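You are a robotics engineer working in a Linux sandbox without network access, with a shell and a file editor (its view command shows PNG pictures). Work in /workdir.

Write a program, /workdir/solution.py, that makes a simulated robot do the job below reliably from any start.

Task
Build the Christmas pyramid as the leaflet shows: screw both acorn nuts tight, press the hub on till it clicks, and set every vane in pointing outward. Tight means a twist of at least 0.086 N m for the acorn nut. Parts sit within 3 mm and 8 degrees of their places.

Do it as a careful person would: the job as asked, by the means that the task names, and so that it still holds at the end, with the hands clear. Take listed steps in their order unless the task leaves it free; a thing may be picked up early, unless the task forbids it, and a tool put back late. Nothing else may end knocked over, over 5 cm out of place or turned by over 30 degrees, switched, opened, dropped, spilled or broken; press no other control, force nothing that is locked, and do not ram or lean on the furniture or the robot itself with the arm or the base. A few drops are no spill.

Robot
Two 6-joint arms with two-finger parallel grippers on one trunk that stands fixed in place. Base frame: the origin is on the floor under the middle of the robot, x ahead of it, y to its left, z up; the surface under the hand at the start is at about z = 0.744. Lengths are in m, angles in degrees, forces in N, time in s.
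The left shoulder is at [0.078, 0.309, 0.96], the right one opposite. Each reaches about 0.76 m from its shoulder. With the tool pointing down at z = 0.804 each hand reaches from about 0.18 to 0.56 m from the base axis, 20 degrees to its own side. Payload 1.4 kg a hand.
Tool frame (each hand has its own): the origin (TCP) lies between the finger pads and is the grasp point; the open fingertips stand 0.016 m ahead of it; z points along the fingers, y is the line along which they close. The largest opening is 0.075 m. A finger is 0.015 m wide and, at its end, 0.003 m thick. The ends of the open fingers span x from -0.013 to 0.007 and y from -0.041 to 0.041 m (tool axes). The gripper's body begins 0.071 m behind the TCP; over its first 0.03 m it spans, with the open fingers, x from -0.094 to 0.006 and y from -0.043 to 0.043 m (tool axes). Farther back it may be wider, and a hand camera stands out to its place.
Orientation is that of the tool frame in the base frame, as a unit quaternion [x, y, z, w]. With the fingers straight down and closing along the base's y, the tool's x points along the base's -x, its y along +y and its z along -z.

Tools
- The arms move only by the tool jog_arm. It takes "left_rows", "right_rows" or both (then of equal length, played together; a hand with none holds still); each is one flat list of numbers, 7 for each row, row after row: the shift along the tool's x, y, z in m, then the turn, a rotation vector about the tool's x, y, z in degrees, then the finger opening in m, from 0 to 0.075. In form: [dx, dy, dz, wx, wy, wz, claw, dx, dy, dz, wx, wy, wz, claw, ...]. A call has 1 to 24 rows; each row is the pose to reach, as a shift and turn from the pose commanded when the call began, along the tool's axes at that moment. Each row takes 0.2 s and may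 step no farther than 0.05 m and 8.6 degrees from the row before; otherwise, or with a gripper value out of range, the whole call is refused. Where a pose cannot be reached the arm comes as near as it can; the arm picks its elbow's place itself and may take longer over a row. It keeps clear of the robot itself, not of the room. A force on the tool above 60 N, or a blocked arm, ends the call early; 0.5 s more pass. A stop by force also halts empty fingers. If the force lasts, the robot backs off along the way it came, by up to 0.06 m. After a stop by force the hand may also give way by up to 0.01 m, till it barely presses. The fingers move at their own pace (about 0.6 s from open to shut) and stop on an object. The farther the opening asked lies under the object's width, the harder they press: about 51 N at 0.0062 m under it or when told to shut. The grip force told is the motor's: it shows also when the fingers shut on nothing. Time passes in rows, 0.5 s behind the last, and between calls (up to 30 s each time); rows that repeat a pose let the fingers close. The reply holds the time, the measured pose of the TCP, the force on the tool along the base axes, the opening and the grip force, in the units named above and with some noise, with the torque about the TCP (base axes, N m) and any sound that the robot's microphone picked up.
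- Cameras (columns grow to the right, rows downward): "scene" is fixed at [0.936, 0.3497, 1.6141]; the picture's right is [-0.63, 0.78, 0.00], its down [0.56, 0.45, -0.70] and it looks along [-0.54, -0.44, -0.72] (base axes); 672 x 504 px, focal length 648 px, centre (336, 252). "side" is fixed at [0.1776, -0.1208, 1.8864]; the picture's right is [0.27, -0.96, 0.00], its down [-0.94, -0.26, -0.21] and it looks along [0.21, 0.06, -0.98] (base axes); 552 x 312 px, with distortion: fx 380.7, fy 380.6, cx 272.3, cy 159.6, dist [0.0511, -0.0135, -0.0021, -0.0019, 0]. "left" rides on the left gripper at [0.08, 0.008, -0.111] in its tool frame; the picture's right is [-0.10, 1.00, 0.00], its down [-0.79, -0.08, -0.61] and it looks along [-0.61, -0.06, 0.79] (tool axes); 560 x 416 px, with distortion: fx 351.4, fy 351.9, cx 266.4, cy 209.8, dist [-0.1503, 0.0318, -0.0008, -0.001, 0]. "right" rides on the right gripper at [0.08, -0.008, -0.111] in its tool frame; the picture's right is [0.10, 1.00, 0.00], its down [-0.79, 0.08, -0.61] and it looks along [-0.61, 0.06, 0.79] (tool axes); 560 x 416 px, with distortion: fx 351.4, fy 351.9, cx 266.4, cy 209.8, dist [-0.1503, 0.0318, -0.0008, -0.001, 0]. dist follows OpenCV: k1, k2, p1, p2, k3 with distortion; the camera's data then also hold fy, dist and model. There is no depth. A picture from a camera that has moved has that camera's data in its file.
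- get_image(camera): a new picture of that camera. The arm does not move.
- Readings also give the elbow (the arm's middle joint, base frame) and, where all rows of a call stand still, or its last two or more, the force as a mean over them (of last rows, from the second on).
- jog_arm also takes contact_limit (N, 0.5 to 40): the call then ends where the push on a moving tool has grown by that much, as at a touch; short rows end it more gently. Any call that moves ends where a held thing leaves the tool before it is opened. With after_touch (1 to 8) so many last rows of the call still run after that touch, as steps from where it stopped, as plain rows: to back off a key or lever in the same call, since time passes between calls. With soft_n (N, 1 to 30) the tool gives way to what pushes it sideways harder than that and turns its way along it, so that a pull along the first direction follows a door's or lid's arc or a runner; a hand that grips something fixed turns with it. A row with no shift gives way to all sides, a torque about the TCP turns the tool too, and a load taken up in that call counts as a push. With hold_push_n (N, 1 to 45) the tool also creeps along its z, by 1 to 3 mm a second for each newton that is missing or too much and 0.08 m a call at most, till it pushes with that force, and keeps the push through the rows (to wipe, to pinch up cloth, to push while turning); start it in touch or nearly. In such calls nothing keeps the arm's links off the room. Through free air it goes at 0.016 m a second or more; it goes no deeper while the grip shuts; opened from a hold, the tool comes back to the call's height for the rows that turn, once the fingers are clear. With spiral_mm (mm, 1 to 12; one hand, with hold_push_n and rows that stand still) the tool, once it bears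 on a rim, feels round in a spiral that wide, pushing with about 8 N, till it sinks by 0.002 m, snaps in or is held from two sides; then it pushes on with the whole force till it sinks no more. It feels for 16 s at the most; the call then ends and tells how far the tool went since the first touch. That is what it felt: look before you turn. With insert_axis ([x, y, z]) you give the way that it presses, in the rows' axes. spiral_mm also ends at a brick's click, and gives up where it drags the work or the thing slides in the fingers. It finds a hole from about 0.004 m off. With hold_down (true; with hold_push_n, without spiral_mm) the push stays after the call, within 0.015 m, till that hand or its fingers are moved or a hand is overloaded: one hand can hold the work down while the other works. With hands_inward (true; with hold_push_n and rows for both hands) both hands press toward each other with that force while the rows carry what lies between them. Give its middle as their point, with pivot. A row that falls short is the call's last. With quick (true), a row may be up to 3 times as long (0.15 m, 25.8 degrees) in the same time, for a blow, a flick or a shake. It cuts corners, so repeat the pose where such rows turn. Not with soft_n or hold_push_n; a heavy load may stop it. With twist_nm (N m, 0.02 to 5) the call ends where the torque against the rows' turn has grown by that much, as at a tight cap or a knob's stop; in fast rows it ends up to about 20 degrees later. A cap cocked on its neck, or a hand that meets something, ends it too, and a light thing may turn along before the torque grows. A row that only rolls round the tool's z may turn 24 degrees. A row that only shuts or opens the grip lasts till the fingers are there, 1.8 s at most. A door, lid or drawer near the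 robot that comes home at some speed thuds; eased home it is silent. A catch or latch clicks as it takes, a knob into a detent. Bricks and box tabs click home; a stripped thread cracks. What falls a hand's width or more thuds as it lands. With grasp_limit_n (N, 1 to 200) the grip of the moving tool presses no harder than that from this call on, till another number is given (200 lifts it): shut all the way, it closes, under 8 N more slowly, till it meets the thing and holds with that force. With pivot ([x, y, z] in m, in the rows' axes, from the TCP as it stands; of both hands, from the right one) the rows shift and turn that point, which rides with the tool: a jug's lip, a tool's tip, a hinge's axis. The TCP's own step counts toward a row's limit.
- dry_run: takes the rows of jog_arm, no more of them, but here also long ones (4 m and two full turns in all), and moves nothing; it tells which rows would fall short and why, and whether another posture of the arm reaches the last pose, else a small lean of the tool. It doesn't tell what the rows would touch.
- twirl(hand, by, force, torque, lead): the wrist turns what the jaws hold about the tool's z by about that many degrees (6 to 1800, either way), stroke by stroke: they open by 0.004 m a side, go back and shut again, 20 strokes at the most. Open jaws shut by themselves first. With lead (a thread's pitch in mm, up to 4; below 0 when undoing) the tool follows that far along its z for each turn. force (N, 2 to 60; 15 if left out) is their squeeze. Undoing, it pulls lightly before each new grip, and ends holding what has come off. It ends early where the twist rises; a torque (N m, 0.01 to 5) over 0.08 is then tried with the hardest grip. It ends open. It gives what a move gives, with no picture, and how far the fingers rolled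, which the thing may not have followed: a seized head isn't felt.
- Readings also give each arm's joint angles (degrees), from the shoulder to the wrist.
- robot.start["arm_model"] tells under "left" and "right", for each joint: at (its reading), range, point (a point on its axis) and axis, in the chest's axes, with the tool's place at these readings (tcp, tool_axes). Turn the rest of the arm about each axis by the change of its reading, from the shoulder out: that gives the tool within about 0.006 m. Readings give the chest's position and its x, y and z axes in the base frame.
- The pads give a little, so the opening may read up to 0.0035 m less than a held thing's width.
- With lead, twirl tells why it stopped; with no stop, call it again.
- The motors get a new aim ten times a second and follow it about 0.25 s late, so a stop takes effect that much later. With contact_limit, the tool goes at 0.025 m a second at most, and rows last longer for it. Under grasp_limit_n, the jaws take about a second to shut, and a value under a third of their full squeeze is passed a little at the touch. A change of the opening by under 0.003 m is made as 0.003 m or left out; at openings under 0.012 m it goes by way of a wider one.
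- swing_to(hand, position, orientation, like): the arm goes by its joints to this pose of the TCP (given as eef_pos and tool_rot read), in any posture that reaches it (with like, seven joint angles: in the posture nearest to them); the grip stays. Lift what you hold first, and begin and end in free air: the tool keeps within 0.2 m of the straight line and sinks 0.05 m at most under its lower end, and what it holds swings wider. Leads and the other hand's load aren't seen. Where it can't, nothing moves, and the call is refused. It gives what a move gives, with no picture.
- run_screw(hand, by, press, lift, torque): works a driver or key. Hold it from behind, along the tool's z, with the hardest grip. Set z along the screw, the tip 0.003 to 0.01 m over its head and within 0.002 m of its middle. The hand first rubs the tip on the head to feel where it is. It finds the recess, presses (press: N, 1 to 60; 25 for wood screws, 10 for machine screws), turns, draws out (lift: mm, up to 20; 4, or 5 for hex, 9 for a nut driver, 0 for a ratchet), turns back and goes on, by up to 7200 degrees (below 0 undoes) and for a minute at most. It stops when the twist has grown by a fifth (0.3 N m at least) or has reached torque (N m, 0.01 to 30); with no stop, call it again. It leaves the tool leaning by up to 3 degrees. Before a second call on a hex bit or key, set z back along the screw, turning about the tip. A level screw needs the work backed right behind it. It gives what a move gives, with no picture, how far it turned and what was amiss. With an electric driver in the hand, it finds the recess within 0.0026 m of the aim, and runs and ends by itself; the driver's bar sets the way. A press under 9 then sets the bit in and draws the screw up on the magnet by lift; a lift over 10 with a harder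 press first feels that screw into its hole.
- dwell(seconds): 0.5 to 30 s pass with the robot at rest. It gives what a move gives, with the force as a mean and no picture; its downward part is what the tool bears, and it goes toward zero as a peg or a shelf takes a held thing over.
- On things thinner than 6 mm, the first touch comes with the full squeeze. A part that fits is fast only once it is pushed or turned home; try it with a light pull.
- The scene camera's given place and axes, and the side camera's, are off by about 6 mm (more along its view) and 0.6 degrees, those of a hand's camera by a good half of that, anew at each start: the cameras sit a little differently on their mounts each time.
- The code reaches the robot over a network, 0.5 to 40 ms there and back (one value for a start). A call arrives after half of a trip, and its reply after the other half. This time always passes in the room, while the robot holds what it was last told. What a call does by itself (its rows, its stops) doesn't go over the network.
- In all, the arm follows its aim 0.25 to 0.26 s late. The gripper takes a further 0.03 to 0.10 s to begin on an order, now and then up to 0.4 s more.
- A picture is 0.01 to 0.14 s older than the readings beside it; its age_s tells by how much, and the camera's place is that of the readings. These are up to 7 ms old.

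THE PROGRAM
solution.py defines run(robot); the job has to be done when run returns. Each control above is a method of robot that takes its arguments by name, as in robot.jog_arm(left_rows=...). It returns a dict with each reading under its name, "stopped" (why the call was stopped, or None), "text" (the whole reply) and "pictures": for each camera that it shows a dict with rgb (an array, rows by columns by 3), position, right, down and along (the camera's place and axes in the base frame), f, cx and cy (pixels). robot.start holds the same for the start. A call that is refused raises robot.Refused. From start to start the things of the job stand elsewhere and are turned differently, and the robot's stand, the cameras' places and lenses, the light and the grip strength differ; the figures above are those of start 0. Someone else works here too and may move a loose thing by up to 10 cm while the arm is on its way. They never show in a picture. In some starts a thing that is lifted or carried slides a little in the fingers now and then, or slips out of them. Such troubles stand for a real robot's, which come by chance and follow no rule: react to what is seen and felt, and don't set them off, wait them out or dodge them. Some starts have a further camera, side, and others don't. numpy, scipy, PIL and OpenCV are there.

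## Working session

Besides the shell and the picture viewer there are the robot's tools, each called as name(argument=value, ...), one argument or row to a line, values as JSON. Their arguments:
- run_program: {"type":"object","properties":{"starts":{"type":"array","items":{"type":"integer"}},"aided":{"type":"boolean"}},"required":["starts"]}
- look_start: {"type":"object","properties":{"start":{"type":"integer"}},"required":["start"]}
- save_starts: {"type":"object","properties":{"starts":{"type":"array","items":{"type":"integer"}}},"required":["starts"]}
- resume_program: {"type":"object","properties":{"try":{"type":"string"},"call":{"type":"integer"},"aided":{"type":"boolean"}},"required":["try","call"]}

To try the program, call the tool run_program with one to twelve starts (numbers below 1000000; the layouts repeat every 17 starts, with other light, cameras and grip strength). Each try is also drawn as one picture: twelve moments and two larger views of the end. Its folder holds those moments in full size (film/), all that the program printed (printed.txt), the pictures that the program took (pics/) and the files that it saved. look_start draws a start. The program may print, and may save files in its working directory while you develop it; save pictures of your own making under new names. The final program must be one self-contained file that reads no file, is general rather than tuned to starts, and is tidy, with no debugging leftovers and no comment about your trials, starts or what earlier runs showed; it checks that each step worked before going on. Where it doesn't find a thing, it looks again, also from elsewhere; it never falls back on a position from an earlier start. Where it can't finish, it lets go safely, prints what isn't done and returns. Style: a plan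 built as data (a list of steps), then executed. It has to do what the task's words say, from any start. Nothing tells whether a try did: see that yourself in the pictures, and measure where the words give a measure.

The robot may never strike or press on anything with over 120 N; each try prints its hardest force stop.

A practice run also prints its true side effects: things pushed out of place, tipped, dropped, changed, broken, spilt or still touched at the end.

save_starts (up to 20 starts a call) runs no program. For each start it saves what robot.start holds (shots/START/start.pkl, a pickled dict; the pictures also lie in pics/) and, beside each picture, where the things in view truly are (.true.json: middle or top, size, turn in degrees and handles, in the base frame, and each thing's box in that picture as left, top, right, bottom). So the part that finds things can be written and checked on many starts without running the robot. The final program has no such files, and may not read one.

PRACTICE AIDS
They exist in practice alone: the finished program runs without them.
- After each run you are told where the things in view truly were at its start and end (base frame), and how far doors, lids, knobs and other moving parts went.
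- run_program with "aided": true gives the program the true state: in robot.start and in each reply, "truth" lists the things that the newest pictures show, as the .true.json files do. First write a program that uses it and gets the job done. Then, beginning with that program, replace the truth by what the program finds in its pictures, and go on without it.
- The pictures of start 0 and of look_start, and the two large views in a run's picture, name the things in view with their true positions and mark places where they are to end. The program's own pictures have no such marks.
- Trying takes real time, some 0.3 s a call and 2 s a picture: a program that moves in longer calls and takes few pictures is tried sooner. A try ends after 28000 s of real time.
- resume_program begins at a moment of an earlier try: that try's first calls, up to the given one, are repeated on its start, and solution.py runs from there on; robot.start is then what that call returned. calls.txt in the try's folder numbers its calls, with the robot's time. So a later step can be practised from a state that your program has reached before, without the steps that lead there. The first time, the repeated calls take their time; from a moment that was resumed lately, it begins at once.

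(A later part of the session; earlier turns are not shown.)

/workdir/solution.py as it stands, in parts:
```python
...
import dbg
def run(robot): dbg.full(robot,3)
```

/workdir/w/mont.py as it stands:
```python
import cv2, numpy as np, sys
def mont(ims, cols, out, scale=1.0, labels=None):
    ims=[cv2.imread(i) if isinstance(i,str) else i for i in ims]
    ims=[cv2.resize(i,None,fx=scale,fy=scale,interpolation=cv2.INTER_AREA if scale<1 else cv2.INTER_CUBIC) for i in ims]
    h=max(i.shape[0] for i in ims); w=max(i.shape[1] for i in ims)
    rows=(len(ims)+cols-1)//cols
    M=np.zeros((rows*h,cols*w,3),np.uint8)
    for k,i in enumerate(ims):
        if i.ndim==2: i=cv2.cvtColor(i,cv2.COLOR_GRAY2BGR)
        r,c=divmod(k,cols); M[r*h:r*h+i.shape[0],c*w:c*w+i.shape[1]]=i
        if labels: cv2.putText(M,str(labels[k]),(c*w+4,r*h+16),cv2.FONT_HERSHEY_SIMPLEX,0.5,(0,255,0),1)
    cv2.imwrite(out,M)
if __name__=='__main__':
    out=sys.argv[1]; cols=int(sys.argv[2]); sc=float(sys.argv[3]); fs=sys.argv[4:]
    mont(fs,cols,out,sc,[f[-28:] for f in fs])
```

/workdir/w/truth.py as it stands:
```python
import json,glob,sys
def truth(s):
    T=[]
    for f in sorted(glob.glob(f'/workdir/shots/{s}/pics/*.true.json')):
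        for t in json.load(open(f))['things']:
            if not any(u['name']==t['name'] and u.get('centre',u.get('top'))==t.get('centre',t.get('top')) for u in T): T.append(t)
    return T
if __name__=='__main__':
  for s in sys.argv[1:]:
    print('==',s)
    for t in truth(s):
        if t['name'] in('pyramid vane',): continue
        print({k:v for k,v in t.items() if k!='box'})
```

```bash
cd /workdir && cat src/85_handle.py; cat w/harness.py
```

```text
# ---------------------------------------------------------------------------
# Taking parts up, setting them in and putting them down.
# ---------------------------------------------------------------------------

# A way to hold a part: the hand, the grip, and the tool's pose in the part's frame.
Hold = namedtuple("Hold", "hand grip tool")
HOVER, LIFT = 12 * MM, 28 * MM


def any_turn(costs, turns):
    """Hold costs if the part may be turned about its axis in so many ways (0: in all)."""
    count = costs.shape[-2]
    return np.min([np.roll(costs, k, axis=-2) for k in range(0, count, count // turns if turns else 1)], axis=0)


class Handler:
    def __init__(self, bench, planner):
        self.bench, self.planner = bench, planner
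        self.hold, self.origin = None, None

    # Choosing holds. Costs come by hand, pose, grip, yaw and lean.

    def costs(self, part, wheres, rise=LIFT, wanted=(True, True)):
        return np.array([self.planner.hold_costs(hand, part, wheres, rise, chosen)
                         for hand, chosen in zip(self.bench.hands, wanted)])

    def skewed(self, part):
        """The part's pose, and those that the pads may give it as they close."""
        centre = at(*part.kind.grips[0].point)
        return part.pose @ centre @ pose(rot([np.r_[skew, 0] * DEG for skew in ((0, 0), *part.kind.skews)])) @ inverse(centre)

    def start_costs(self, part, wanted=(True, True)):
        costs = self.costs(part, self.skewed(part), LIFT, wanted)
        costs[:, 1:] += 0.8
        return costs

    def seat_costs(self, part, wheres):
        return any_turn(self.costs(part, wheres, part.kind.depth * MM + HOVER), part.kind.turns)

    def cheapest(self, part, costs):
        """The hold with the least cost, and the number of its pose."""
        hand, where, grip, yaw, lean = np.unravel_index(np.argmin(costs), costs.shape)
        return Hold(self.bench.hands[hand], part.kind.grips[grip], holds_on(part.kind)[0][grip, yaw, lean]), where

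    def free_spots(self, part):
        """Level places with room for a part: near it, between the arms and before each of them."""
        bench, reach = self.bench, part.shape.radius + 8 * MM
        places = apply(bench.kit.pose, grid((-0.16, 0.12), (-0.15, 0.54), 0.015)).reshape(-1, 3)
        places[:, 2] = bench.floor(places)
        rings = bench.floor(places[:, None] + reach * spin(np.arange(12) * np.pi / 6)[:, :3, 0])
        places = places[(np.ptp(rings, axis=1) < MM) & (places[:, 2] < bench.kit.position[2] + MM)]
        crowd = np.vstack([apply(other.pose, other.dots) for other in bench.parts if other is not part]
                          + [apply(bench.kit.pose, np.array(RACK_PEGS + STAND_HOLES + BATTEN_ENDS) * MM)])
        room = norm((places[:, None] - crowd)[..., :2]).min(axis=1) - reach
        places, room, spots = places[room > 8 * MM], room[room > 8 * MM], []
        feet = [hand.arm.foot for hand in bench.hands]
        nearest = min(feet, key=lambda foot: norm(foot - part.position))
        for anchor in [part.position, np.mean(feet, axis=0) + 0.2 * X, nearest + 0.42 * X] + [foot + 0.3 * X for foot in feet]:
            if len(places):
                spots.append(places[np.argmin(norm((places - anchor)[:, :2]) - 2 * np.minimum(room, 0.05))])
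                apart = norm(places - spots[-1]) > 0.05
                places, room = places[apart], room[apart]
        return spots

    def resting_places(self, part):
        """Poses in which the part can be let go, and for each the number of the one in which it comes to rest."""
        bench, kind, yaws = self.bench, part.kind, spin(np.radians(np.arange(0, 360, 30)))
        wheres = [bench.kit.pose @ at(*place) for place in HOLDERS.get(part.name, ())]
        wheres = [hole for hole in wheres if all(norm(other.position - hole[:3, 3]) > 20 * MM for other in bench.parts)]
        turns, tipped = [] if wheres else list(yaws if kind.turns else yaws[:1]), []
        if part.tilt > 10 * DEG:
            turns += list(yaws @ pose(rot(np.r_[kind.rests[0], 0] * DEG)))
            tipped = list(yaws @ pose(rot(kind.settle * DEG * Y))) if kind.settle else []
        rests = list(range(len(wheres)))
        for spot in self.free_spots(part):
            rests += [len(wheres) + k for k in range(len(turns))] + [len(wheres)] * len(tipped)
            wheres += [bench.landed(part.shape, shift(spot) @ turn @ shift(-part.shape.centre)) for turn in turns + tipped]
        return np.array(wheres), rests

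    def stopover(self, part, ends):
        """The hold and the pose to put the part down in that begin the best way to the seat."""
        wheres, rests = self.resting_places(part)
        if not rests:
            raise Trouble(f"there is no room to put the {part.name} down")
        level = np.abs((wheres[:, None, None, None] @ holds_on(part.kind)[0])[..., 2, 1]) < 0.01
        there, onward = any_turn(self.costs(part, wheres, wanted=(level, level)), part.kind.turns), ends
        for _ in range(3):
            stops = there + 1.5 + (there + onward).min(axis=(0, 2, 3, 4), keepdims=True)[:, rests]
            onward = np.minimum(ends, stops.min(axis=1, keepdims=True))
        costs = self.start_costs(part).min(axis=1, keepdims=True) + stops
        if costs.min() == np.inf:
            raise Trouble(f"the {part.name} cannot be taken where it lies")
        hold, index = self.cheapest(part, costs)
        return hold, wheres[index]

    # Gripping and letting go.

    def reach_for(self, part, hold):
        """Brings the open fingers before a part, and takes a picture from there."""
        hold.hand.opening = hold.grip.opening * MM
        self.planner.go(hold.hand, part.pose @ hold.tool @ at(0, 0, -hold.grip.back))
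        return self.bench.look(hold.hand)

    def close_on(self, part, hold, squeeze):
        hand, tool = hold.hand, part.pose @ hold.tool
        self.hold, self.origin = hold, part.pose
        hand.glide(tool @ at(0, 0, -hold.grip.back), tool @ at(0, 0, -6), free=True)
        hand.glide(tool, step=2 * MM)
        self.squeeze(part, squeeze)

    def squeeze(self, part, force):
        hand, grip, _ = self.hold
        hand.jaws(0, force)
        if abs(hand.width / MM - grip.width + 1) > 2.2 + 0.06 * grip.width:
            part.sure = False
            raise Trouble(f"the {part.name} is not between the fingers")

    def pick(self, part, hold, trust):
        """Lifts a loose part. The more trust there is in its place, the poorer its outline may match."""
        hand, before, cov = hold.hand, part.local, part.cov
        wanted = [(each is hand) & np.all(holds_on(part.kind)[0] == hold.tool, axis=(-2, -1)) for each in self.bench.hands]
        skewed = self.skewed(part)[self.cheapest(part, self.start_costs(part, wanted))[1]]
        across, hold = hold.tool[:3, 1], hold._replace(tool=inverse(part.pose) @ skewed @ hold.tool)
        view = self.reach_for(part, hold)
        fit = self.bench.measure(part, [view], cov + spread((2.5, 2.5, 0.3), (0.2, 0.2, 2 * bool(part.kind.folds))))
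        if fit.quality < 0.5 - trust:
            part.local, part.cov, part.sure = before, cov, False
            raise Trouble(f"the {part.name} is not where it was")
        self.close_on(part, hold, part.kind.squeeze)
        part.fix_to(hand.tool)
        hand.held, part.sure = part, False
        centre = apply(part.local, np.array(hold.grip.point) * MM)
        squared = pose(tilt_onto(part.local[:3, :3] @ across, Y), centre * [1, 0, 1])
        part.local = squared @ shift(-centre) @ part.local
        hand.glide(shift(LIFT * Z) @ hand.pose)

    def let_go(self, host=None):
        (hand, grip, _), self.hold = self.hold, None
        if hand.held is not None:
            hand.held.fix_to(host)
            hand.held = None
        hand.jaws(grip.opening * MM)
        hand.anchor()
        hand.glide(hand.pose @ at(0, 0, -grip.back), step=6 * MM)

    # Carrying and setting in.

    def carry(self, wheres, rise):
        """Brings the held part above the handiest of these poses. Gives that pose's number."""
        hand, grip, _ = self.hold
        part, count = hand.held, hand.held.kind.turns or 48
        wheres = np.array(wheres)[:, None] @ spin(2 * np.pi * np.arange(count) / count)
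        tools = wheres.reshape(-1, 4, 4) @ inverse(part.local)
        above = shift(rise * Z) @ tools
        seated = self.planner.costs(hand, tools, grip.opening * MM, least=-2.5 * MM)
        costs = seated + 8 * tools[:, 2, 1] ** 2 + 0.3 * norm(difference(above, hand.pose)[:, 3:])
        for stage in (above, tools @ at(0, 0, -grip.back)):
            alive = costs < np.inf
            costs[alive] += self.planner.costs(hand, stage[alive], grip.opening * MM, least=-2.5 * MM)
        for turned in range(1, int(part.kind.twist / 360 * count) + 1):
            costs += np.minimum(np.roll(seated.reshape(-1, count), turned, axis=1).ravel(), 5) / 8
        if costs.min() == np.inf:
            raise Trouble(f"the {part.name} cannot be set down as it is held")
        self.planner.go(hand, above[np.argmin(costs)])
        return np.argmin(costs) // count

    def sight(self):
        """Finds how the held part sits in the fingers, where it may have slid."""
        hand, grip, _ = self.hold
        part, view, found = hand.held, self.bench.look(hand), []
        before, carried = part.local, lever(part.local[:3, 3] - PAD)
        for cov, tries in ((spread((1.5, 0.4, 1), (1.5, 3, 1)), 40), (spread((5, 0.6, 5), (3, 14, 4)), 200)):
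            part.local = before
            fit = self.bench.measure(part, [view], carried @ cov @ carried.T, tries)
            found.append((fit.quality - 0.07 * len(found), part.local))
            if fit.quality > 0.7:
                break
        _, part.local = max(found + [(0.3, before)], key=lambda entry: entry[0])
        return view

    def poise(self, tool):
        """Comes down to a pose, again and again, till the held part is well in line."""
        hand = self.hold.hand
        for attempt in range(7):
            hand.glide(shift(4 * MM * Z) @ tool, tool, step=2 * MM, free=True)
            miss = hand.held.position - (tool @ hand.held.local)[:3, 3]
            if norm(miss[:2]) < (0.5 + 0.1 * attempt) * MM:
                break

    def lower(self, tool):
        """Lowers the held part bit by bit, feeling round where it catches. Tells whether it got down."""
        hand, kind = self.hold.hand, self.hold.hand.held.kind
        heights = np.linspace(kind.depth - 4.5, -2, int(kind.depth / 8) + 1) if kind.depth > 8 else [-2]
        for height in np.array(heights) * MM:
            hand.glide(shift(height * Z) @ tool, step=1.5 * MM)
            for radius in (1.2 * MM, 2.4 * MM, None):
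                if hand.pose[2, 3] - tool[2, 3] < max(height, 0) + 2.5 * MM:
                    break
                if radius is None:
                    return False
                circle = radius * spin(np.arange(9) * np.pi / 4)[:, :3, 0]
                hand.glide(*shift(np.vstack([circle, np.zeros(3)]) + height * Z) @ tool, step=1.5 * MM)
        hand.press(-kind.push * Z)
        return True

    def insert(self, seats):
        """Sets the held part into one of these seats, and keeps hold of it."""
        hand, part = self.hold.hand, self.hold.hand.held
        rise = part.kind.depth * MM + HOVER
        for attempt in range(8):
            seat = seats[self.carry([seat.pose for seat in seats], rise)]
            self.bench.follow(seat.parent, self.sight())
            tool = part.home(seat) @ inverse(part.local)
            way = difference(shift(rise * Z) @ tool, hand.pose)
            if norm(way[:3]) > 10 * MM or norm(way[3:]) > 10 * DEG:
                continue
            tool = shift(RANDOM.normal(size=3) * [1, 1, 0] * min(0.25 * attempt, 1) * MM) @ tool
            self.poise(shift((part.kind.depth + 3.5) * MM * Z) @ tool)
            if self.lower(tool):
                self.bench.follow(seat.parent, self.sight())
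                if part.sits_in(seat):
                    return seat
            hand.glide(shift(rise * Z) @ tool, step=3 * MM)
        raise Trouble(f"the {part.name} does not go in")

    def put_down(self, where):
        hand, part, kit = self.hold.hand, self.hold.hand.held, self.bench.kit
        place = Node(inverse(kit.pose) @ where, parent=kit)
        if part.name in HOLDERS and where[2, 2] > 0.99:
            self.insert([place])
            part.sure = True
        else:
            self.carry([where], LIFT)
            self.sight()
            tool = part.home(place) @ inverse(part.local)
            hand.glide(shift(16 * MM * Z) @ tool, shift(-MM * Z) @ tool, step=2.5 * MM)
        self.let_go()
        part.local, part.cov = part.home(place), spread(1, 1)

    def arc(self, centre, angle):
        """Postures that swing the hand about the upright through centre, as far toward this angle as it is free."""
        hand, grip, _ = self.hold
        tools = swung(hand.pose, centre, np.linspace(0, angle, int(abs(angle) / (5 * DEG)) + 2)[1:])
        costs = self.planner.costs(hand, tools, grip.opening * MM, least=-2.5 * MM)
        return hand.solve(tools)[0][np.maximum.accumulate(costs) < np.inf]
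"""dev harness: builds sol.py from src, wraps the robot, checkpoints"""
import glob,sys,os,pickle,time,json,types,traceback
sys.path.insert(0,'/workdir/w')
sol=types.ModuleType('sol'); sys.modules['sol']=sol
for _f in sorted(glob.glob('/workdir/src/*.py')): exec(compile(open(_f).read(),_f,'exec'),sol.__dict__)
from sol import *
from truth import truth
from mont import mont
np.set_printoptions(suppress=True,precision=2,linewidth=200)
_s=open('/workdir/w/dev.py').read(); exec(_s[_s.index('def draw'):])
def kitpose(T):
    g=lambda n:np.array([t['centre'] for t in T if n in t['name']])
    v=g('vane');p=g('pillar');b=g('beam'); u=p.mean(0)-v.mean(0); a=np.arctan2(u[1],u[0])-np.arctan2(0.59,0.112)
    R=rot(a*Z); return pose(R,np.vstack([v,p,b]).mean(0)-R@np.array([(-23.9*6+88*2-160)/9+1,(-260*6+660)/9,(25.7*6+73*2+13)/9])*MM)
REAL=[None]
class Rob:
    def __init__(s,r): REAL[0]=r; s.n=0
    def __getstate__(s): return dict(n=s.n)
    def __setstate__(s,d): s.__dict__.update(d)
    def __getattr__(s,k):
        a=getattr(REAL[0],k)
        if k in('start','Refused'): return a
        def f(**kw):
            s.n+=1; r=a(**kw)
            odd=[l for l in r.get('text','').split('\n') if l and not l.startswith(('left_','right_','chest','t:','left joints allow','right joints allow'))]
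            if odd and k!='get_image': print('  !!',s.n,k,odd)
            return r
        return f
def _vs(v): d=dict(v.__dict__); return dict(picture=dict(rgb=v.rgb.astype(np.uint8),f=v.focal[0],fy=v.focal[1],cx=v.centre[0]+.5,cy=v.centre[1]+.5,dist=v.lens),camera=v.camera,blockers=v.blockers,quality=d.get('quality',0))
def _vl(v,d): View.__init__(v,d['picture'],d['camera'],d['blockers']); v.quality=d['quality']
View.__getstate__=_vs; View.__setstate__=_vl
def ck(obj,n): pickle.dump(obj,open(f'ck_{n}.pkl','wb')); print('CHECKPOINT',n)
def hook_look():
    L=Bench.look
    def look(s,hand,*a,**k):
        b=hand.pose; b0=s.base.pose; v=L(s,hand,*a,**k); print('  look',s.robot.n,hand.side,'q %.2f'%v.quality,tw(difference(hand.pose,b)),'base',tw(difference(s.base.pose,b0))[[0,1,5]]); v.n=s.robot.n; return v
    Bench.look=look
    M=Bench.measure
    def measure(s,part,views,*a,**k):
        b=part.local; f=M(s,part,views,*a,**k); print('  measure',part.name,'q %.2f'%f.quality,f.count,tw(difference(part.local,b))); snap(s,views[-1]); return f
    Bench.measure=measure
def snap(b,v,tag=''):
    n=getattr(v,'n',0); th=[b.tray,b.base]+b.parts
    cv2.imwrite(f'o{n:04d}{tag}.jpg',draw(v,th,s=1.5,gamma=.8),[1,90])
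    pickle.dump((v,[(t.name,t.pose) for t in th]),open(f'v{n:04d}{tag}.pkl','wb'))
def seed(b,T,extra=()):
    K=b.kit.local=kitpose(T); c=spread(1,1)
    add=lambda n,w:b.parts.append(Part(n,w,c))
    add('beam',K@shift(np.array(BATTENS)*MM))
    for p in RACK_PEGS: add('vane',K@shift(np.array(p)*MM))
    for p in STAND_HOLES: add('pillar',K@shift(np.array(p)*MM))
    for t in T:
        for n in('tea light','angel','spruce','carousel'):
            if n in t['name']: add(n,pose(rot(Z*(t['yaw']+90)*DEG),[*t['centre'][:2],K[2,3]-.012*(t['foot_top_z'][0]<K[2,3]-.006)]))
    for n,p,y in extra: add(n,K@shift(np.array(p)*MM)@spin(y*DEG))
def st(h,tag=''): print(tag,'w %.1f'%(h.width/MM),'g',h.reply[h.side+'_grip_force'],'F',h.force,'T',h.torque)
class _Any:
    def __new__(c,*a): return object.__new__(c)
class _U(pickle.Unpickler):
    def find_class(s,m,n): return _Any if n in('Kind','Grip','Hold') else super().find_class(m,n)
def restore(robot,f):
    REAL[0]=robot; o=_U(open('/workdir/runs/'+f,'rb')).load(); b=o[0] if isinstance(o,tuple) else o.bench
    for p in b.parts: q=Part(p.name,p.local,p.cov); p.kind,p.shape,p.dots=q.kind,q.shape,q.dots; [setattr(p,k,v) for k,v in q.__dict__.items() if not hasattr(p,k)]
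    b.base.shape=base_shape(); b.tray.shape=tray_shape()
    for h in b.hands:
        h.update_nodes(); h.berth=pose(DOWN, h.arm.foot * [1, 1.35, 1] + [0.21, 0, 0.08]); h.parked_nodes=h.nodes(h.solve(h.berth)[0])
    return o
def hook_follow():
    F=Hand.follow
    def follow(s,path,free=False,**k):
        q0,b0=s.joints,s.drag.copy(); r=F(s,path,free,**k)
        if free and r:
            with open('moves.pkl','ab') as f: pickle.dump(dict(side=s.side,q0=q0,aim=path[-1],q=s.joints,bias=b0,lead=s.lead,n=len(path),over=s.overhang(s.joints),held=s.held and s.held.name,J=s.arm.jacobian(s.joints),last=path[-1]-path[max(len(path)-3,0)]),f)
        return r
    Hand.follow=follow

def mkjob(b):
    J=Job.__new__(Job); J.bench=b; J.planner=Planner(b); J.finder=Finder(b,J.planner); J.handler=Handler(b,J.planner); return J
```

```bash
cd /workdir && cat src/90_job.py
```

```text
# ---------------------------------------------------------------------------
# The job: the leaflet as a list of steps, and how each kind of step is done.
# ---------------------------------------------------------------------------

# A step: what is done, to which kind of part, and the part that takes it with the seats it has for it.
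Step = namedtuple("Step", "action name host seats", defaults=(None, ()))


def make_plan():
    recesses = [at(side * RECESS_SPAN, 0, DISC_TOP - RECESS_DEPTH) for side in (-1, 1)]
    sockets = [spin(k * np.pi / 3) @ at(SOCKET_SPAN, 0, HUB_TOP - PEG) for k in range(6)]
    return [
        Step("set in", "carousel", "base", [at(0, 0, WASHER_TOP)]),
        Step("set in", "spruce", "carousel", recesses),
        Step("set in", "angel", "carousel", recesses),
        *[Step("set in", "tea light", "base", [at(x, y, BASE_TOP - CUP_DEPTH)]) for x, y in CUPS],
        *[Step("set in", "pillar", "base", [at(0, side * PILLAR_SPAN, BASE_TOP - TENON)]) for side in (-1, 1)],
        Step("set in", "beam", "base", [at(0, 0, BEAM_SEAT) @ spin(turn) for turn in (0, np.pi)]),
        *[Step("set in", "nut", "pillar", [at(0, 0, NUT_SEAT + THREAD_LENGTH)]), Step("screw tight", "nut")] * 2,
        Step("set in", "hub", "carousel", [at(0, 0, SPINDLE_TOP - HUB_BORE)]),
        Step("press home", "hub"),
        *[Step("set in", "vane", "hub", sockets)] * 6,
    ]


class Job:
    ATTEMPTS = 6
    EASY, HARD = 4.0, 5.0
    RUNNING_TORQUE, TIGHT_READING = 0.05, 0.165

    def __init__(self, robot):
        self.bench = Bench(robot)
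        self.planner = Planner(self.bench)
        self.finder = Finder(self.bench, self.planner)
        self.handler = Handler(self.bench, self.planner)

    def carry_out(self, plan):
        """Works through the plan. Gives the steps that are left undone."""
        actions = {"set in": self.set_in, "screw tight": self.screw_tight, "press home": self.press_home}
        for number, step in enumerate(plan):
            for attempt in range(self.ATTEMPTS):
                try:
                    self.free_hands()
                    actions[step.action](step, attempt)
                    break
                except Trouble as trouble:
                    print(f"{step.action} {step.name}: {trouble}")
            else:
                return plan[number:]
        return []

    def free_hands(self):
        """Puts what is still held back where it came from."""
        handler = self.handler
        if handler.hold and handler.hold.hand.held:
            handler.put_down(handler.origin)
        elif handler.hold:
            handler.let_go()

    def take_stock(self, name):
        """Makes sure of every loose part whose place is in doubt, and that one of this kind is at hand."""
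        bench = self.bench
        for _ in range(12):
            doubtful = [part for part in bench.parts if not (part.sure or part.seat)]
            if not doubtful:
                break
            views = self.finder.inspect(doubtful[0])
            if bench.missing(doubtful[0].name):
                self.finder.search(views)
        if not bench.loose(name):
            self.finder.search([])
        if not bench.loose(name):
            raise Trouble(f"no {name} is to be seen")

    # Setting a part in.

    def free_seats(self, step):
        seats = [Node(local, parent=host) for host in self.bench.built(step.host) for local in step.seats]
        taken = [part.seat.position for part in self.bench.parts if part.seat]
        return [seat for seat in seats if all(norm(seat.position - other) > 9 * MM for other in taken)]

    def set_in(self, step, attempt):
        seats = self.free_seats(step)
        for _ in range(6):
            self.take_stock(step.name)
            if any(self.accept(part, seat) for part in self.bench.loose(step.name) for seat in seats):
                return
            part = self.take(step.name, seats, 0.1 * attempt)
            if part:
                break
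        else:
            raise Trouble(f"the {step.name} cannot be brought to its seat")
        hand, seat = self.handler.hold.hand, self.handler.insert(seats)
        stroke = self.handler.arc(part.position, -part.kind.twist * DEG) if part.kind.twist else ()
        if len(stroke):
            hand.follow(stroke, twist_nm=2 * self.RUNNING_TORQUE)
        self.handler.let_go(seat.parent)
        view = self.bench.look(hand)
        self.bench.follow(seat.parent, view)
        if self.bench.measure(part, [view], spread(1.5, 2)).quality < 0.5 or not self.accept(part, seat):
            part.fix_to(None)
            raise Trouble(f"the {part.name} is not seen in its seat")

    @staticmethod
    def accept(part, seat):
        """Counts a part as built in if it sits in the seat."""
        if part.sits_in(seat):
            part.local, part.parent, part.seat = inverse(seat.parent.pose) @ part.home(seat), seat.parent, seat
        return part.seat is seat

    def take(self, name, seats, trust):
        """Picks up a part in a hold that serves a seat. Failing that, makes one move toward such a hold."""
        handler, host, starts = self.handler, seats[0].parent, []
        parts = sorted(self.bench.loose(name), key=lambda part: norm(part.position[:2]))
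        ends = handler.seat_costs(parts[0], [seat.pose for seat in seats]).min(axis=1, keepdims=True)
        for part in parts:
            starts.append(handler.start_costs(part).min(axis=1, keepdims=True))
            if (starts[-1] + ends).min() < self.EASY:
                break
        starts = np.concatenate(starts, axis=1)
        cost, (hold, index) = (starts + ends).min(), handler.cheapest(parts[0], starts + ends)
        if cost > self.HARD and host.name in ROTOR:
            angles = np.radians(np.arange(-180, 180, 30))
            ends = np.concatenate([handler.seat_costs(parts[0], [seats[0].pose]) for _ in self.rotor_at(angles)], axis=1)
            bearings = np.array([heading(seat.local[:3, 3]) for seat in seats])
            turns = np.array([min(wrapped(angle + bearings[0] - bearings), key=abs) for angle in angles])
            costs = (starts.min(axis=1, keepdims=True) + ends).min(axis=(0, 2, 3, 4)) + 0.3 * np.abs(turns)
            if costs.min() < cost - 1:
                return self.turn_rotor(turns[np.argmin(costs)], host)
        if cost < np.inf:
            handler.pick(parts[index], hold, trust)
            return parts[index]
        part = parts[handler.cheapest(parts[0], starts)[1]]
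        hold, where = handler.stopover(part, ends.min(axis=1, keepdims=True))
        handler.pick(part, hold, trust)
        return handler.put_down(where)

    def rotor_at(self, angles):
        """Pictures the carousel, with all that rides on it, turned by each of these angles."""
        carousel = self.bench.built("carousel")[0]
        before = carousel.local
        for angle in angles:
            carousel.local = before @ spin(angle)
            yield angle
        carousel.local = before

    def turn_rotor(self, angle, host):
        """Turns the carousel by this angle, or a good share of it, holding any part that rides on it."""
        handler, carousel = self.handler, self.bench.built("carousel")[0]
        for turn in (angle, angle / 2, angle / 4):
            options = []
            for part in [part for part in self.bench.parts if part.rides_on(host)]:
                costs, samples = np.zeros(2), np.linspace(0, turn, int(abs(turn) / (35 * DEG)) + 2)
                for _ in self.rotor_at(samples):
                    costs = np.maximum(handler.costs(part, [part.pose], 0, costs < np.inf).T, costs.T).T
                options.append((part, costs))
            part, costs = min(options, key=lambda option: option[1].min())
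            if costs.min() < np.inf:
                break
        else:
            raise Trouble("the carousel cannot be turned")
        hold = handler.cheapest(part, costs)[0]
        self.bench.follow(host, handler.reach_for(part, hold))
        handler.close_on(part, hold, 15)
        angles = turn * np.sin(np.linspace(0, np.pi / 2, int(abs(turn) / (4 * DEG)) + 4)[1:]) ** 2
        hold.hand.glide(*[part.pose @ hold.tool for _ in self.rotor_at(angles)], step=15 * MM)
        carousel.local = carousel.local @ spin(turn)
        handler.let_go()
        self.bench.follow(host, self.bench.look(hold.hand))

    # Screwing a nut down.

    def turning_hold(self, nut):
        """A hold from which the hand can turn far clockwise, and how far."""
        costs = self.handler.costs(nut, [nut.pose], 0)
        worst = np.maximum.accumulate(np.concatenate([np.roll(costs, k, axis=3) for k in range(14)], axis=1), axis=1)
        spans = np.radians(nut.kind.yaws[:14])
        worst += 12 / np.maximum(spans, 1e-3)[:, None, None, None]
        if worst.min() > 100:
            raise Trouble("no hand can turn the nut")
        hold, index = self.handler.cheapest(nut, worst)
        return hold, spans[index]

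    def screw_tight(self, step, attempt):
        bench, handler = self.bench, self.handler
        nut = max(bench.built(step.name), key=lambda part: part.seat.local[2, 3])
        hold, span = self.turning_hold(nut)
        hand, torque = hold.hand, self.RUNNING_TORQUE

        def postures(start, end, step):
            angles = np.linspace(start, end, int(abs(end - start) / (step * DEG)) + 2)[1:]
            return hand.solve(nut.pose @ spin(-angles) @ hold.tool)[0]

        def turned():
            return wrapped(-heading((inverse(nut.pose) @ hand.pose @ inverse(hold.tool))[:3, 0]) - span / 2) + span / 2

        bench.follow(nut, handler.reach_for(nut, hold))
        handler.close_on(nut, hold, 14)
        for stroke in range(int(10 * 2 * np.pi / span)):
            ran_free = hand.follow(postures(0, span, 8), twist_nm=torque)
            hand.jaws(hold.grip.width * MM + 12 * MM)
            hand.anchor()
            nut.local[2, 3] = max(nut.local[2, 3] - THREAD_PITCH * MM * turned() / (2 * np.pi), NUT_SEAT * MM)
            hand.follow(postures(turned(), 0, 8))
            if stroke % 3 == 0 or not ran_free:
                bench.follow(nut, bench.look(hand))
            hand.glide(nut.pose @ hold.tool)
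            handler.squeeze(nut, 280 * torque if ran_free else 35)
            if not ran_free:
                if self.twist(hand, postures(0, min(span, 50 * DEG), 2)):
                    handler.let_go()
                    nut.seat.local = nut.local
                    return
                torque = min(torque + 0.015, 0.1)
        raise Trouble("the nut does not get tight")

    def twist(self, hand, postures):
        """Turns on through these postures till the torque shows that the nut is tight."""
        readings = [0.0, 0.0]
        for joints in postures:
            hand.follow([joints])
            readings.append(hand.torque[2])
            if np.mean(readings[-3:]) > self.TIGHT_READING:
                return True
        return False

    # Pressing the hub on.

    def press_home(self, step, attempt):
        """Presses on the middle of the hub with the fingertips, harder and harder, till it is heard to catch."""
        bench, hub, options = self.bench, self.bench.built(step.name)[0], []
        turns = holds_on(hub.kind)[0][0, :, np.abs(LEANS) < 50, :3, :3].reshape(-1, 3, 3)
        tips = np.where(turns[:, 2, :1] < 0, [FINGER[0, 1], 0, 15], [FINGER[0, 2], 0, 15]) * MM
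        tools = pose(turns, apply(hub.pose, HUB_TOP * MM * Z)) @ shift(-tips)
        for hand in bench.hands:
            costs = sum(self.planner.costs(hand, shift(up * Z) @ tools, 4 * MM, hub) for up in (0, LIFT)) / 2
            for k in np.argsort(costs)[:min(np.sum(costs < np.inf), 80)]:
                options.append((costs[k] + norm(hand.strain(hand.solve(tools[k])[0], -40 * Z)[3:]) / (5 * DEG), k, hand))
        if not options:
            raise Trouble("no hand reaches the hub")
        _, k, hand = min(options, key=lambda option: option[0])
        hand.opening = 4 * MM
        self.planner.go(hand, shift(LIFT * Z) @ tools[k])
        bench.follow(hub, bench.look(hand))
        tool = pose(turns[k], apply(hub.pose, HUB_TOP * MM * Z)) @ shift(-tips[k])
        hand.glide(shift(15 * MM * Z) @ tool, shift(-2 * MM * Z) @ tool, step=2 * MM)
        heard = ""
        for force in (8, 14, 20, 25, 30, 35, 40, 44, 48):
            hand.press(-force * Z, np.cross(turns[k] @ (tips[k] - PAD), -force * Z), rows=1)
            heard += hand.heard
            if "snap" in heard or "click" in heard or norm(hand.pose[:3, 3] - tool[:3, 3]) > 14 * MM:
                break
        for force in (8, 0):
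            hand.press(-force * Z, rows=1)
        hand.glide(shift(LIFT * Z) @ hand.pose)
        bench.follow(hub, bench.look(hand))
        if "snap" not in heard and "click" not in heard:
            raise Trouble("the hub was not heard to click")


def run(robot):
    job, undone = Job(robot), make_plan()
    try:
        job.finder.survey()
        undone = job.carry_out(undone)
        job.free_hands()
        for hand in job.bench.hands:
            job.planner.park(hand)
    except Trouble as trouble:
        print(f"Stopped: {trouble}.")
    print("Not done: " + ", ".join(f"{step.action} {step.name}" for step in undone) if undone else "The pyramid is built.")
```

```bash
cd /workdir && cat runs/030_start35/log.txt | cut -c1-170 | head -120; grep -h "END\|:" runs/030_*/log.txt | grep -v '!!' | head -30
```

```text
  look 5 r q 0.74 [ 4.5  6.2  4.2 -0.8 -1.2 -1.8] base [ 0.2  0.3 -0. ] 
  look 7 r q 0.74 [-1.6  0.5  2.  -0.1 -0.4 -0.1] base [ 0.8  1.5 -0.1] 
  look 10 l q 0.78 [ 4.6  8.2  2.8  0.6 -1.1  0.6] base [-0.5 -0.3  0. ] 
  look 12 l q 0.81 [-0.2 -0.6 -0.9  0.1 -0.1 -0.1] base [-0.1 -0.3  0.1] 
  look 14 l q 0.74 [-0.4 -2.3  2.2  0.  -0.1  0.2] base [ 0.3 -0.1  0. ] 
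  look 16 l q 0.69 [ 1.2  0.1 -0.1 -0.  -0.  -0.2] base [0. 0. 0.] 
  look 18 l q 0.76 [-0.5  0.7  0.  -0.  -0.   0.2] base [0. 0. 0.] 
  examine 0.82 carousel [ 70. 201.   1.] tilt 0
  examine 0.85 hub [-40. 191.   1.] tilt 0
  examine 0.74 tea light [-135.  152.    1.] tilt 0
  examine 0.67 tea light [-146.  321.    1.] tilt 0
  examine 0.75 tea light [-172.  399.   -1.] tilt 8
  examine 0.64 tea light [-30. 404.  -4.] tilt 33
  examine 0.60 spruce [106. 426.   2.] tilt 100
  examine 0.68 nut [-117.  376.   -1.] tilt 0
  examine 0.70 nut [129. 292.   1.] tilt 0
  examine 0.83 angel [-70. 307.   1.] tilt 0
 inspect spruce [106. 426.   2.] tilt 100
  look 20 l q 0.70 [-0.4 -2.3 -0.1 -0.1  0.2 -0. ] base [-0.1 -0.   0. ] 
  look 23 l q 0.80 [ 0.2  0.4 -0.6 -0.   0.  -0. ] base [0. 0. 0.] 
  examine 0.70 spruce [106. 425.   3.] tilt 101
== set in carousel attempt 0 call 23 t 50 wall 48 cpu 9
 inspect tea light [-172.  399.   -1.] tilt 8
  look 26 l q 0.76 [ 0.7 -0.4  1.1 -0.1 -0.1 -0.2] base [0. 0. 0.] 
  look 29 l q 0.86 [-0.7  1.  -0.1  0.2  0.1  0.1] base [0. 0. 0.] 
  examine 0.75 tea light [-174.  398.   -1.] tilt 0
 inspect tea light [-30. 404.  -4.] tilt 33
  look 31 l q 0.79 [ 0.1 -1.2  0.5 -0.   0.1  0.1] base [-0.1 -0.   0.1] 
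  look 33 l q 0.80 [ 0.1  0.7  0.   0.  -0.1 -0.1] base [0. 0. 0.] 
  examine 0.65 tea light [-29. 403.  -2.] tilt 34
 inspect nut [-117.  376.   -1.] tilt 0
  look 35 l q 0.81 [-0.8  0.2 -0.2 -0.1  0.1  0.1] base [0. 0. 0.] 
  look 37 l q 0.80 [ 0.8  0.4  0.7  0.2 -0.1 -0.1] base [0. 0. 0.] 
  examine 0.73 nut [-119.  376.    1.] tilt 0
 inspect nut [129. 292.   1.] tilt 0
  look 40 l q 0.82 [-0.3 -0.9 -0.5  0.   0.2  0.2] base [-0.2  0.1 -0. ] 
  look 43 l q 0.77 [-0.3 -0.  -0.1 -0.1 -0.  -0.1] base [0. 0. 0.] 
  examine 0.77 nut [129. 291.   1.] tilt 0
 choose take carousel L pose 0 grip 0 yaw 195 lean -28 cost 1.4
  look 46 l q 0.80 [-0.4  0.3 -0.8  0.2  0.2  0.1] base [ 0.1 -0.2 -0.1] 
  pick carousel q 0.81 493 [ 0.4  0.  -1.2 -0.1  0.1  0.4]
  grip 49 [-1.4  1.3 -0.9  0.3  0.3 -0.3] w 12.4 g 28.2 F [0.4 0.2 0.5] T [ 0.   -0.03  0.02]
  look 52 l q 0.82 [ 1.1  0.1  0.9  0.3 -0.3  0.1] base [-0.1 -0.3 -0.1] 
  sight carousel q 0.83 600 [-1.   0.1  0.1 -0.2 -0.5 -0. ]
  poised 54 [-0.3  0.5 -1.5 -0.1  0.   0.3]
  lowered 58 True [ 0.1 -0.2 -0.2 -0.1  0.   0.1] w 12.4 g 29.2 F [0.3 0.8 2.2] T [ 0.01  0.   -0.04]
  look 59 l q 0.82 [-0.4 -0.2  0.9 -0.  -0.2 -0.1] base [-0.  -0.1 -0.1] 
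  sight carousel q 0.82 599 [-0.  -0.  -0.1 -0.  -0.1  0.1]
  sits [-0.2 -0.4  0.7 -0.1 -0.1 -0. ]
  look 62 l q 0.84 [-0.3 -0.8 -0.8 -0.   0.1 -0. ] base [ 0.1  0.1 -0.1] 
  set_in carousel q 0.86 499 [-0.  -0.   0.   0.6  0.1 -0.1]
  sits [-0.2 -0.4  0.7  0.5  0.   0. ]
== set in spruce attempt 0 call 62 t 138 wall 133 cpu 13
 choose take spruce L pose 0 grip 0 yaw 0 lean -164 cost inf
 choose take spruce L pose 0 grip 0 yaw 180 lean 84 cost 0.9
 choose stopover spruce L pose 5 grip 0 yaw 180 lean 84 cost 7.5
  look 66 l q 0.89 [ 0.1  1.3 -0.5 -0.2  0.   0.1] base [0. 0. 0.] 
  pick spruce q 0.63 211 [ 0.5  0.  -0.  -0.2  0.   0.1]
  grip 69 [-1.9 -0.7 -0.9  0.1  0.5  0. ] w 22.3 g 22.2 F [ 0.3 -0.9  0.3] T [-0.04  0.01  0.01]
 put_down [121. 429.   3.] [-0.49  0.85 -0.19]
  look 72 l q 0.86 [-0.4 -1.   0.2  0.   0.   0. ] base [0. 0. 0.] 
  sight spruce q 0.68 227 [-0.6  0.3 -0.2 -0.6  0.1  2.1]
  sight spruce q 0.68 228 [-0.6  0.3 -0.2 -0.4  0.1  2.3]
 inspect spruce [121. 429.   3.] tilt 101
  look 78 l q 0.71 [ 0.2  0.7 -0.5 -0.1 -0.   0. ] base [0. 0. 0.] 
  look 81 l q 0.76 [ 0.  -0.1 -0.3  0.   0.1 -0. ] base [0. 0. 0.] 
  examine 0.68 spruce [121. 429.   2.] tilt 101
 choose take spruce L pose 0 grip 0 yaw 0 lean -164 cost inf
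 choose turn_rotor carousel L pose 0 grip 0 yaw 240 lean 58 cost 1.2
  look 84 l q 0.73 [ 0.4  1.8 -0.6  0.1 -0.  -0.1] base [-0.6 -0.6  0.2] 
  follow carousel [-0.2 -0.1  0.5 -0.6  0.4 -0.2] [-0.2 -0.1 21.5]
  grip 87 [ 0.2 -0.2 -0.2 -0.3 -0.2  0. ] w 13.0 g 16.0 F [ 1.5 -0.9  1. ] T [ 0.02 -0.02 -0.03]
  look 91 l q 0.76 [-1.2 -0.6  0.7 -0.2 -0.   0.1] base [ 0.4 -0.3  0.2] 
  follow carousel [-0.1  0.2 -0.   0.  -0.8 -0.1] [-0.2  0.1 21.4]
 choose take spruce L pose 0 grip 0 yaw 0 lean -54 cost 4.8
  look 94 l q 0.79 [ 0.4 -0.3  0.4  0.1 -0.   0. ] base [-0. -0.  0.] 
  pick spruce q 0.73 121 [ 0.  -0.3 -0.2  0.2  0.1  0.1]
  grip 97 [ 0.   0.2  1.  -0.1  0.   0. ] w 22.5 g 22.0 F [ 0.2 -0.4  0.1] T [0.01 0.   0.  ]
  look 102 l q 0.80 [-0.2  0.3 -0.3 -0.1  0.3 -0.2] base [-0.7  0.1  0.1] 
  sight spruce q 0.81 85 [-0.6 -0.1  0.2 -0.  -0.3 -0. ]
  follow carousel [ 0.2 -0.4 -0.1  0.1  0.7  0.1] [-0.  -0.3 21.3]
  poised 105 [-0.2  0.5 -0.4  0.1 -0.2  0.1]
  lowered 107 True [ 0.1  0.9 -1.1  0.7 -0.2  0. ] w 22.5 g 22.7 F [-2.  -0.7  1.7] T [-0.06  0.    0.01]
  look 108 l q 0.81 [-0.3 -0.2  0.9 -0.1 -0.1 -0. ] base [-0.1  0.   0. ] 
  sight spruce q 0.79 86 [-0.2 -0.1 -0.   0.1 -0.4  0.1]
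  follow carousel [ 0.1  0.2  0.  -1.1  0.5 -0.2] [ 0.  -0.1 21.4]
  sits [-0.   0.9  0.1  2.  -0.9 -0. ]
  look 111 l q 0.74 [-0.7 -0.2 -1.5  0.1  0.1 -0. ] base [-0. -0. -0.] 
  follow carousel [-0.2 -0.7 -0.5  0.4 -0.4 -0.4] [-0.2 -0.8 20.9]
  set_in spruce q 0.81 125 [0.  0.2 0.7 0.5 0.9 0. ]
  sits [-0.2  1.1  0.9  1.3 -0.2 -0. ]
== set in angel attempt 0 call 111 t 265 wall 261 cpu 28
 choose take angel R pose 0 grip 0 yaw 165 lean 46 cost 2.8
  look 116 r q 0.74 [ 0.1  0.5 -0.7  0.3  0.2  0.1] base [0. 0. 0.] 
  pick angel q 0.69 125 [ 1.   0.2 -0.8  0.1  0.  -0. ]
  grip 119 [-0.  -0.5  0.6  0.  -0.2  0.1] w 23.1 g 22.2 F [-1.2  0.3  0.4] T [-0.04  0.01  0.02]
  look 123 r q 0.67 [ 0.3 -1.9 -1.3 -0.  -0.1  0.1] base [ 0.3  0.2 -0.1] 
  sight angel q 0.63 136 [ 0.2 -0.3 -1.1  3.1  1.3 -1.6]
  sight angel q 0.64 143 [ 0.9 -0.4 -1.9  1.4  2.4 -3.6]
  follow carousel [ 0.1  0.4  0.7  1.3 -0.4  1.3] [-0.1 -0.4 21.6]
  poised 125 [-0.2 -0.1 -0.1 -0.   0.   0. ]
  lowered 127 True [ 0.4 -0.   0.5  0.1 -0.3  0. ] w 23.1 g 21.8 F [0.  1.  0.7] T [-0.01 -0.01 -0.02]
  look 128 r q 0.70 [ 0.3 -2.2 -0.2  0.1 -0.1 -0. ] base [ 0.1  0.7 -0.2] 
  sight angel q 0.61 102 [-0.4 -0.1  0.2  0.4 -1.  -0.2]
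  sight angel q 0.60 102 [-1.4 -0.2  1.2  0.3 -2.9 -0.5]
  follow carousel [-0.4 -0.8 -0.   2.2  0.2  2.3] [-0.5 -1.3 21.5]
  sits [ 0.3 -1.1  1.7 -1.1 -1.3 -0. ]
  look 131 r q 0.75 [-0.7  0.  -0.8 -0.2  0.2  0. ] base [ 0.2  0.2 -0. ] 
  follow carousel [ 0.1 -0.2 -0.1 -1.6 -0.3  3.6] [-0.4 -1.4 21.4]
  set_in angel q 0.74 98 [-0.1  0.6 -1.6  1.   0.1 -0. ]
  sits [-0.3 -0.9  0.1 -0.9 -0.3 -0. ]
The pyramid is built.
END wall 326 cpu 34
END wall 272 cpu 30
END wall 326 cpu 34
END wall 490 cpu 35
END wall 297 cpu 30
```

```bash
cd /workdir && cat solution.py && sed -i 's/dbg.full(robot,3)/dbg.full(robot)/' solution.py && cat solution.py && df -h . | tail -1 && du -sh runs
```

```text
import sys; sys.path.insert(0,'/workdir/w')
import dbg
def run(robot): dbg.full(robot,3)
import sys; sys.path.insert(0,'/workdir/w')
import dbg
def run(robot): dbg.full(robot)
/dev/vda        252G  2.9G   79G   4% /
1.2G	runs
```

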